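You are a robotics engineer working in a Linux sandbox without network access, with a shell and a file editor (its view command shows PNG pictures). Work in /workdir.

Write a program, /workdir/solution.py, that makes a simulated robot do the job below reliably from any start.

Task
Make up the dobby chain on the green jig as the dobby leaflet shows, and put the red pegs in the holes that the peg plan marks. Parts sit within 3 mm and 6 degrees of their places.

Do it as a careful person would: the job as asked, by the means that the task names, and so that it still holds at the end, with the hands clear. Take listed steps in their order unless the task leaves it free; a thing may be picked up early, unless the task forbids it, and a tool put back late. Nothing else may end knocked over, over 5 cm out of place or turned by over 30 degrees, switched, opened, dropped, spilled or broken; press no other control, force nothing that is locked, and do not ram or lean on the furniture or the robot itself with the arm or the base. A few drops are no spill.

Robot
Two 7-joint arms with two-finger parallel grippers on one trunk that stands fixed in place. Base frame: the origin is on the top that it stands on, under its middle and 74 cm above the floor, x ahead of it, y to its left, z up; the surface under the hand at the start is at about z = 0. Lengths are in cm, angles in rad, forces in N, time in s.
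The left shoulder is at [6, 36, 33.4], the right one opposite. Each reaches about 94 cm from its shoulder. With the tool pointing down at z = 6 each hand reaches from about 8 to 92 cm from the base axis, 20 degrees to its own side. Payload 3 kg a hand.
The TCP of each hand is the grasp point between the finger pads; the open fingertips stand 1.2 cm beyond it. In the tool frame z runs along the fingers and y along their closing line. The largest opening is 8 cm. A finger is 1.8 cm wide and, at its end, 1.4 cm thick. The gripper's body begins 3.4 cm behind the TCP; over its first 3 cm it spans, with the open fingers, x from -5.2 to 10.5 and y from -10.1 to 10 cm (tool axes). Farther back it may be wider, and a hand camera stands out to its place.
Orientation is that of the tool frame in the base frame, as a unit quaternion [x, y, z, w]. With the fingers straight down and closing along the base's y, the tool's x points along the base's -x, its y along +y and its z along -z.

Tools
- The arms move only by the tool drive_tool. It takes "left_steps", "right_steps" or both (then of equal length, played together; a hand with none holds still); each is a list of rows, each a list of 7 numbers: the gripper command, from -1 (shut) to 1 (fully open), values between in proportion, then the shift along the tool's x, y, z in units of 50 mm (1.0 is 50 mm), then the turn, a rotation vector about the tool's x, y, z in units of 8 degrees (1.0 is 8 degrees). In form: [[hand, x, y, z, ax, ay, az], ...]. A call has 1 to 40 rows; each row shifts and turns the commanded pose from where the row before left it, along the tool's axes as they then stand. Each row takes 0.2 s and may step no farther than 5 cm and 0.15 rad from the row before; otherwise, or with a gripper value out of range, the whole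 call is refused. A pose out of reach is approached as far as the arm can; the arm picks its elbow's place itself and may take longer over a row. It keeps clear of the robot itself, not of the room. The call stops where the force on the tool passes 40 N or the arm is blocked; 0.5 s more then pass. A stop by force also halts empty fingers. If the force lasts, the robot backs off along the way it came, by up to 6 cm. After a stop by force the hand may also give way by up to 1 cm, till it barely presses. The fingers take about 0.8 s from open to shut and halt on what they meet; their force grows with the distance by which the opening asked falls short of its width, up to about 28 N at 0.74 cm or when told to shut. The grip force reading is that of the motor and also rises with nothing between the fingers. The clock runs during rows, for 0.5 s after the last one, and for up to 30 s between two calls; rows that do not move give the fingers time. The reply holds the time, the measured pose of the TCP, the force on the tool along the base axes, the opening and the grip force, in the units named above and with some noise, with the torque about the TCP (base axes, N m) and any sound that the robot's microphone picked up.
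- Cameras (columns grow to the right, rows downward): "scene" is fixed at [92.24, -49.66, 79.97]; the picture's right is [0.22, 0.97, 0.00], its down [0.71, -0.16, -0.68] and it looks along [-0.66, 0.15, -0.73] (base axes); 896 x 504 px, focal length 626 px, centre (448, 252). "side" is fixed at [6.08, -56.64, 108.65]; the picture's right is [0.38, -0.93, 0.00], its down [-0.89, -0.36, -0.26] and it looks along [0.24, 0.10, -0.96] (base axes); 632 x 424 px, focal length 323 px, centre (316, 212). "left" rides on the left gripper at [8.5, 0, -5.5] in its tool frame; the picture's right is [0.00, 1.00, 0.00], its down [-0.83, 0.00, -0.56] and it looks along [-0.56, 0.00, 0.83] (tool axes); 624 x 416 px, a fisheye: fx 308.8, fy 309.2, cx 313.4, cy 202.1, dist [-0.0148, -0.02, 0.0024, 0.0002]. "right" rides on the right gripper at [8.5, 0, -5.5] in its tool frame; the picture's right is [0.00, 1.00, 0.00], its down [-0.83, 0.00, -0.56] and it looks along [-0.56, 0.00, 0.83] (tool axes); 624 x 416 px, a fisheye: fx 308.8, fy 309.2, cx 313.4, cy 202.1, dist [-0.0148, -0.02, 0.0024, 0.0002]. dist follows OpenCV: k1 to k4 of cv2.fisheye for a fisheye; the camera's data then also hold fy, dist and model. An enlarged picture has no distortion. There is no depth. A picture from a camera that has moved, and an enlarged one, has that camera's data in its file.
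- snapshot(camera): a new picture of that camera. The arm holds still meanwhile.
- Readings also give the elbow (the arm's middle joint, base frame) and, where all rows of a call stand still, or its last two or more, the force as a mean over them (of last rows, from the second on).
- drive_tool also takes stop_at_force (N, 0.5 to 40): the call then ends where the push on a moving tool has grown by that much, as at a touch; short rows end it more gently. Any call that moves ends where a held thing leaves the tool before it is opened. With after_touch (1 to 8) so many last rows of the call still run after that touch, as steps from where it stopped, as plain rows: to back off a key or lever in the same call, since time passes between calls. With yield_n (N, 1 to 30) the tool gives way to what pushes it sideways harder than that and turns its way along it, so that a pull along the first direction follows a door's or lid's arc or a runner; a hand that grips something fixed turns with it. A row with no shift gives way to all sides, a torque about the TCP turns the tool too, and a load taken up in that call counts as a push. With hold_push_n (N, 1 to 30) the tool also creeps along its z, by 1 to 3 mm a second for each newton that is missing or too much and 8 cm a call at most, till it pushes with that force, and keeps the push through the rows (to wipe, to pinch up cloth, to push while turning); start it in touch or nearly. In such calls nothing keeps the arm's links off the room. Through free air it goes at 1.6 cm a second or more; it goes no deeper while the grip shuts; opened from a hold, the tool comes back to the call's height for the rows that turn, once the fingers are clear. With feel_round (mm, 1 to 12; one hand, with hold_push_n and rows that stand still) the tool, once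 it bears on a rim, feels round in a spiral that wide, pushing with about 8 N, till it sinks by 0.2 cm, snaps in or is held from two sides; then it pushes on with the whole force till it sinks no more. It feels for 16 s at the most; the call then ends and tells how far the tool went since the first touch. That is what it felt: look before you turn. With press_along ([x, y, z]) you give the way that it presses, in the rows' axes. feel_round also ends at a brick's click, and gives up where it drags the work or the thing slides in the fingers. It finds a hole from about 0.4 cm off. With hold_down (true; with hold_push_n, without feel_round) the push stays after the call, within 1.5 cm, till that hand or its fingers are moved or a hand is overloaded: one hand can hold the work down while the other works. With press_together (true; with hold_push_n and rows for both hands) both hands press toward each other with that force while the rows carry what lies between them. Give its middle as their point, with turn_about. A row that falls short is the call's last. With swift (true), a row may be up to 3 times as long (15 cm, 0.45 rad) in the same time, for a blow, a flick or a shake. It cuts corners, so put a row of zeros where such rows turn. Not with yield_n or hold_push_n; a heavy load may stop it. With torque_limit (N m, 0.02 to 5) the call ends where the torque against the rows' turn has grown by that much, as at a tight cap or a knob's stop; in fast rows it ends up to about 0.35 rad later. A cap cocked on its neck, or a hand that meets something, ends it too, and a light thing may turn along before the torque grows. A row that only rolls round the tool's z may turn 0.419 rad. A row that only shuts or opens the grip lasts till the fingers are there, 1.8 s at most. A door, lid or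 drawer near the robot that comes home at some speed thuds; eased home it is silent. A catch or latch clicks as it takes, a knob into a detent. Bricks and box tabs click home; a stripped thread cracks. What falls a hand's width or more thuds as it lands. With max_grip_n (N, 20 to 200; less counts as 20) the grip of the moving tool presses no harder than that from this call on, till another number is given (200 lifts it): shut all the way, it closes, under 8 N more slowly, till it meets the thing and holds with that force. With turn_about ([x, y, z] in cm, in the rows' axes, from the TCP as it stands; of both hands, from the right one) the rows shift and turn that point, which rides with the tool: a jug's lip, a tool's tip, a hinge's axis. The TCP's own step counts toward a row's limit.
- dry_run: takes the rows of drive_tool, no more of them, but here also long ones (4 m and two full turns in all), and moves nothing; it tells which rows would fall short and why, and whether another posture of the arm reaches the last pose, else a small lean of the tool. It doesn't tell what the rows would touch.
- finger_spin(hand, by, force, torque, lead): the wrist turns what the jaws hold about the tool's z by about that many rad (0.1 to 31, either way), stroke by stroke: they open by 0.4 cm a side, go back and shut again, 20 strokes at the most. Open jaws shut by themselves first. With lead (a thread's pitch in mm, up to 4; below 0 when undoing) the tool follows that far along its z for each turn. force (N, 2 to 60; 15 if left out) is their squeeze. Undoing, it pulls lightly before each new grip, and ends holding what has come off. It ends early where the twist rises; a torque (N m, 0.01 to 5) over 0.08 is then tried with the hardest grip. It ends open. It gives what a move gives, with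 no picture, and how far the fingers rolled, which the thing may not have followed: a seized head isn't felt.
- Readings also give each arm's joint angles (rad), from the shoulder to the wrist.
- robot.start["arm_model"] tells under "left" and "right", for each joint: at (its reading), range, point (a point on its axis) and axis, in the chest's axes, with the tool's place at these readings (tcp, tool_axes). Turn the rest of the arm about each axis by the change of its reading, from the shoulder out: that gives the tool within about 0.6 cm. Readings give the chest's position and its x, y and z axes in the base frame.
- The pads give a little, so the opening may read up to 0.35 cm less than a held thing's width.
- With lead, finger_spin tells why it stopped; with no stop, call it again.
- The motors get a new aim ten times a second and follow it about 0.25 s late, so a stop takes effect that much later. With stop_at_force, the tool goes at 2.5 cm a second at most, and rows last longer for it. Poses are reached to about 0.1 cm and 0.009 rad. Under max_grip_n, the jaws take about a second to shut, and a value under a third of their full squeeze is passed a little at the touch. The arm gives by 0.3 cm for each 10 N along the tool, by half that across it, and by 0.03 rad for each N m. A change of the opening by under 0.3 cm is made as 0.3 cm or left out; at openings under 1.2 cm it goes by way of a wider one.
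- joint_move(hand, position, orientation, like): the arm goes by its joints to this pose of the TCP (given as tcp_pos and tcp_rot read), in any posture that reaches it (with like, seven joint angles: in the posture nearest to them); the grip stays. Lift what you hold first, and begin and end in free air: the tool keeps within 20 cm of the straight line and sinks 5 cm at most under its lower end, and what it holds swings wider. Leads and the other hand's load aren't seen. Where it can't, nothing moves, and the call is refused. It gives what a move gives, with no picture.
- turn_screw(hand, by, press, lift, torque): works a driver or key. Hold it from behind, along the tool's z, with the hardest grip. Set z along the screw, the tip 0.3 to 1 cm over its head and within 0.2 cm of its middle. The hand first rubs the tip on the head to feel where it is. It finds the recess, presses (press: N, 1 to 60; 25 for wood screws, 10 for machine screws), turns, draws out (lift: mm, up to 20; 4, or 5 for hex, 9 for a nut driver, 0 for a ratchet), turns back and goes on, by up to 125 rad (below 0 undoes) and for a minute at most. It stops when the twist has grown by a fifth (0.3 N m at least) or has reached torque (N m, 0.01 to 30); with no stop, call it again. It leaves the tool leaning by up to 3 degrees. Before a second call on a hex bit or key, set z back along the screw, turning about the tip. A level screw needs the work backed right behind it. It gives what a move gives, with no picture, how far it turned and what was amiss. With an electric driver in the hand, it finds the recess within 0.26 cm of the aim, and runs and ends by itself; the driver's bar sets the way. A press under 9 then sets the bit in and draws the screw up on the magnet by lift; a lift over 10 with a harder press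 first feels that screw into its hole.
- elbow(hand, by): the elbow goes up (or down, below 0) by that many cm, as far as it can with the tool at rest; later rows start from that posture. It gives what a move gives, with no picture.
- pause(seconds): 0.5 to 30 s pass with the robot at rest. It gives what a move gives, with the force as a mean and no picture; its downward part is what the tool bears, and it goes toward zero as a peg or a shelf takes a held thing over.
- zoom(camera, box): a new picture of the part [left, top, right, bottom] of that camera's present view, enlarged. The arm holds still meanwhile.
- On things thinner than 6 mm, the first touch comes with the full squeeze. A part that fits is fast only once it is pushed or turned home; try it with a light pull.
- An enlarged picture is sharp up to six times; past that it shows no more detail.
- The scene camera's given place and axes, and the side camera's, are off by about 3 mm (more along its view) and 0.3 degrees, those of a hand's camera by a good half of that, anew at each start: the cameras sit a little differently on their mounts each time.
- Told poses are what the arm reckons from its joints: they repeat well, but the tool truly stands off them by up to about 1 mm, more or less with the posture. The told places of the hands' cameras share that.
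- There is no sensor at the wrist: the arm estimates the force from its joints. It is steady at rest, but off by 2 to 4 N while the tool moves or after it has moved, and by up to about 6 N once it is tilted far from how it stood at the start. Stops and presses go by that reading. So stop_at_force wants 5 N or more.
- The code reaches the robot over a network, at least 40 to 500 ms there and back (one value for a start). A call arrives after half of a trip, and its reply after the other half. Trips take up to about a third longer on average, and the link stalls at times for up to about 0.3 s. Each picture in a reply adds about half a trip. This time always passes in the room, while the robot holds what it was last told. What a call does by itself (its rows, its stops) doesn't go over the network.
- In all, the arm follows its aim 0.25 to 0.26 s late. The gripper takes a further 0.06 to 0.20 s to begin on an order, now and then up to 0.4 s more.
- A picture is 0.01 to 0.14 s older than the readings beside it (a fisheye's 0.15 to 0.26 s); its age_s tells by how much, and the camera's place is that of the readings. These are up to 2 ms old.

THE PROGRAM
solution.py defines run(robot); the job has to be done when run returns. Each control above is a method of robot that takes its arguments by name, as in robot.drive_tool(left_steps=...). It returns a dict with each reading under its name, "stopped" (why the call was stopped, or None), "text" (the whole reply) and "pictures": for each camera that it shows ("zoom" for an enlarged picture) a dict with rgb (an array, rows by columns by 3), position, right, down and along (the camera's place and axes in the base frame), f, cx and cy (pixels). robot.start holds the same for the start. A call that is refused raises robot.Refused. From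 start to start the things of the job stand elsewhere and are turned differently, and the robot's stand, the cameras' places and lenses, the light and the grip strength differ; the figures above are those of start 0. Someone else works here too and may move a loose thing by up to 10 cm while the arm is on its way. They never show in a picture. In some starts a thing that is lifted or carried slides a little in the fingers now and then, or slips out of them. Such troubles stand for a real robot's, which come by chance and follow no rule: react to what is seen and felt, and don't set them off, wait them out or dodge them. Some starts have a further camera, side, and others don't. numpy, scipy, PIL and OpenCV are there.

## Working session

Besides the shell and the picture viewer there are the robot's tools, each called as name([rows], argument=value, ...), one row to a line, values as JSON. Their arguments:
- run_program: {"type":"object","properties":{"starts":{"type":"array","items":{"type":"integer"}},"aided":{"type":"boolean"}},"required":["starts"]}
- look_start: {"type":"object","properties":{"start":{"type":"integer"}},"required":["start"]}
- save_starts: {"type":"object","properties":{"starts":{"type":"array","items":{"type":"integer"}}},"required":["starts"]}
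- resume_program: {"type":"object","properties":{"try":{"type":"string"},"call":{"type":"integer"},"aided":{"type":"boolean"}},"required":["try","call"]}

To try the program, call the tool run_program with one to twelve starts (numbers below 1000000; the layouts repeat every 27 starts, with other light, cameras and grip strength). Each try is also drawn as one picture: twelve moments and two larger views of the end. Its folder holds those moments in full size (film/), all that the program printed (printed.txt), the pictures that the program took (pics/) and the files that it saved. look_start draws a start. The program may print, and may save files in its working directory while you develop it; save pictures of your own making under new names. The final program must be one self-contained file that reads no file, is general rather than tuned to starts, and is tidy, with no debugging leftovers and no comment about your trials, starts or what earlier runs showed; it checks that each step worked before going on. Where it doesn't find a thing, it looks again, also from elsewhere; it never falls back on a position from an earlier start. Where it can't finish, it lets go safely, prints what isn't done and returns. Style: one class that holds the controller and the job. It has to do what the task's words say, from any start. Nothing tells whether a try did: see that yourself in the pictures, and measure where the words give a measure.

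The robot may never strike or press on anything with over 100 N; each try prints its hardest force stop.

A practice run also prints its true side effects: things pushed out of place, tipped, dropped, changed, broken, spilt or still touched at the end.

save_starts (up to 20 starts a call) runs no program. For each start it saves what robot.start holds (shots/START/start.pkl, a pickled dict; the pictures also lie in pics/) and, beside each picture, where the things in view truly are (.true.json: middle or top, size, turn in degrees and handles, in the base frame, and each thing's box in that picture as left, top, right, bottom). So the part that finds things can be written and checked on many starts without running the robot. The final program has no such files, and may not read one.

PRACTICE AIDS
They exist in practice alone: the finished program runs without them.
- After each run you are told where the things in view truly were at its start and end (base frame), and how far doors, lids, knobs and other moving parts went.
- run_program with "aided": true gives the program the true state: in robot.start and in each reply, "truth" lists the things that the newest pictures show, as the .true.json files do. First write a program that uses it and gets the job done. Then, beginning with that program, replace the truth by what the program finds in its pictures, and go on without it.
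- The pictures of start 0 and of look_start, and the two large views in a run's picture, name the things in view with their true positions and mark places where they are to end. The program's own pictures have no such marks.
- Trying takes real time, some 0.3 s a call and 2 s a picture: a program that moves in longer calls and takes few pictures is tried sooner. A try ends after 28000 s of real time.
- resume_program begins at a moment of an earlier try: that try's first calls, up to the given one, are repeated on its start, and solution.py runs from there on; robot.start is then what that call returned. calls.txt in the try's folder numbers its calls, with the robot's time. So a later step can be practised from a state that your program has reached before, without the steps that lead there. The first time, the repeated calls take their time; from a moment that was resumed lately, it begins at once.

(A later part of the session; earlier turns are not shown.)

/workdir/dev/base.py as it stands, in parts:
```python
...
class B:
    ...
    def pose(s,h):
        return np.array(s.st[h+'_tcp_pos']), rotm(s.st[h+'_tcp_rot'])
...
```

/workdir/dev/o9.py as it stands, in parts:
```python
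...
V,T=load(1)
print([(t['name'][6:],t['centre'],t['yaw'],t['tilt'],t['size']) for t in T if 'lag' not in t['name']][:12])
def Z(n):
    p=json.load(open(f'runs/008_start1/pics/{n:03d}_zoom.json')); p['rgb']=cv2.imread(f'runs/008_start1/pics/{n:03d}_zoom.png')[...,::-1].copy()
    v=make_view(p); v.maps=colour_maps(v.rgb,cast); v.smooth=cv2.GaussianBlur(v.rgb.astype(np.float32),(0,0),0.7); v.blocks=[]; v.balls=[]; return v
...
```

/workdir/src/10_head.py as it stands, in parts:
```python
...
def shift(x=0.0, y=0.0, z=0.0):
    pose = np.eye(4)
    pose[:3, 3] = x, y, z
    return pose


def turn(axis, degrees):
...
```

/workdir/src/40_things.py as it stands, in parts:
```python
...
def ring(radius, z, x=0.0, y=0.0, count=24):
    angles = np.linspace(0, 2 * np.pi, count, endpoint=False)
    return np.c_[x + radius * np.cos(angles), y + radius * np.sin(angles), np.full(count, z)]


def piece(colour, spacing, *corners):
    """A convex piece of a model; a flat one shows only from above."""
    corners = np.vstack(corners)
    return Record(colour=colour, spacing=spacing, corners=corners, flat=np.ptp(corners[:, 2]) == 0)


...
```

View /workdir/dev/v.png

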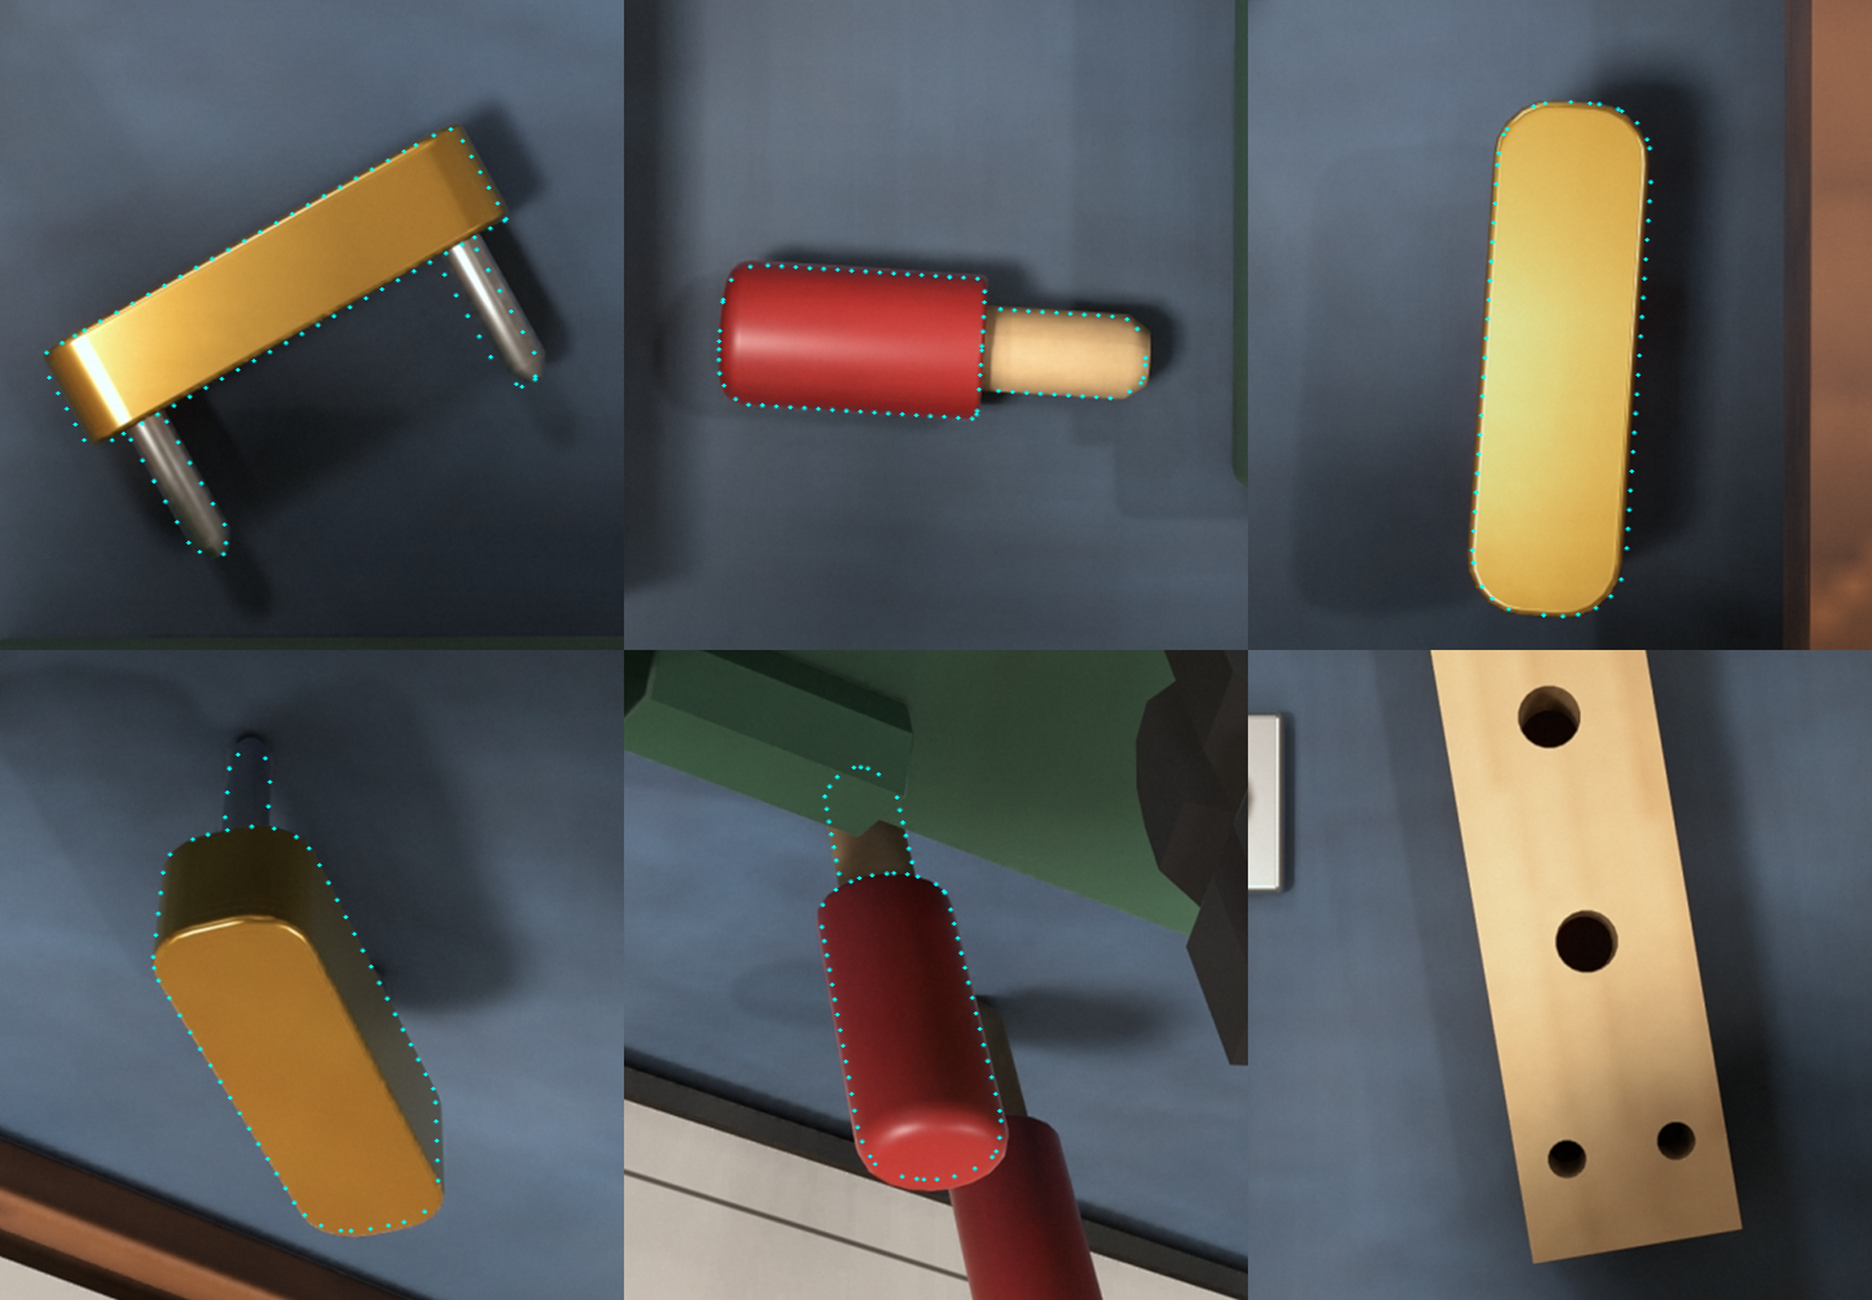

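```bash
cd /workdir; python3 - <<'E'
s=open('dev/o9.py').read()
s=s[:s.index("ims=[]")].replace("print([(t","([(t")+'''
def link(hw,r,zb,pr,px,tip):
    rim=lambda z,i=0: np.vstack([ring(r-i,z,x,y,16) for x in (r-2,2-r) for y in (r-hw,hw-r)])
    return [piece("brass",0.1,rim(zb),rim(1.05),rim(1.1,0.05))]+[piece("warm",0.15,ring(pr,zb,x,0,12),ring(pr,tip,x,0,12),ring(0.07,-1.1,x,0,12)) for x in (-px,px)]
def peg(R,zb,rr,sr,ch,tr):
    return [piece("red",0.1,ring(R,zb),*[ring(R-rr+rr*np.cos(a),1.8-rr+rr*np.sin(a)) for a in np.radians([0,30,60,90])]),piece("wood",0.1,ring(sr,zb),ring(sr,ch),ring(tr,-1.8))]
def yawto(z): return np.degrees(np.arctan2(z[0],-z[1]))
L=[(Z(14),shift(20.06,-2.31,0.6)@turn('z',yawto((-.87,-.49)))@turn('x',90)),(Z(19),shift(31.12,-32.42,1.1)@turn('z',-4)),(Z(28),shift(51.25,-24.13,1.1)@turn('z',49))]
P=[(Z(17),shift(41.84,-7.8,0.6)@turn('z',-93.5)@turn('y',90)),(Z(26),shift(44.61,1.36,1.8))]
for mk,D,p,st in ((link,L,[.6,.45,.2,.17,1.5,-.9],[.015,.04,.025,.01,.015,.04]),(peg,P,[.6,-.4,.2,.35,-1.62,.2],[.012,.025,.03,.01,.03,.03])):
    p=np.array(p); D=[(v,fit([v],T0,mk(*p),(.5,.5,.3,3,3,5),(0.3,0.12,0.06)).pose) for v,T0 in D]
    c=lambda p:np.mean([fit([v],T0,mk(*p),(.1,.1,.3,2,2,2),(0.12,0.06)).quality for v,T0 in D])
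    b=c(p); print(b,[T0[:3,3] for v,T0 in D])
    for it in range(4):
        for i in range(6):
            for sg in (1,-1):
                q=p.copy(); q[i]+=sg*st[i]; x=c(q)
                if x>b: b,p=x,q; break
    print(b,p.round(3).tolist(),[fit([v],T0,mk(*p),(.1,.1,.3,2,2,2),(0.12,0.06)).pose[:3,3] for v,T0 in D])
'''
open('dev/o10.py','w').write(s)
E
python3 dev/o10.py
```

```text
0.4835756369759987 [array([20.09, -2.34,  0.06]), array([ 31.03, -32.44,   0.29]), array([ 51.16, -24.16,   1.19])]
0.4879583488905754 [0.6, 0.45, 0.225, 0.18, 1.5, -0.94] [array([20.08, -2.41, -0.57]), array([ 31.02, -32.44,   0.27]), array([ 51.11, -24.18,   1.22])]
0.5273212840290981 [array([41.83, -7.78,  0.79]), array([44.32,  1.06,  2.05])]
0.5569634337585946 [0.612, -0.4, 0.17, 0.36, -1.62, 0.2] [array([41.82, -7.78,  0.77]), array([44.45,  1.19,  1.95])]
```

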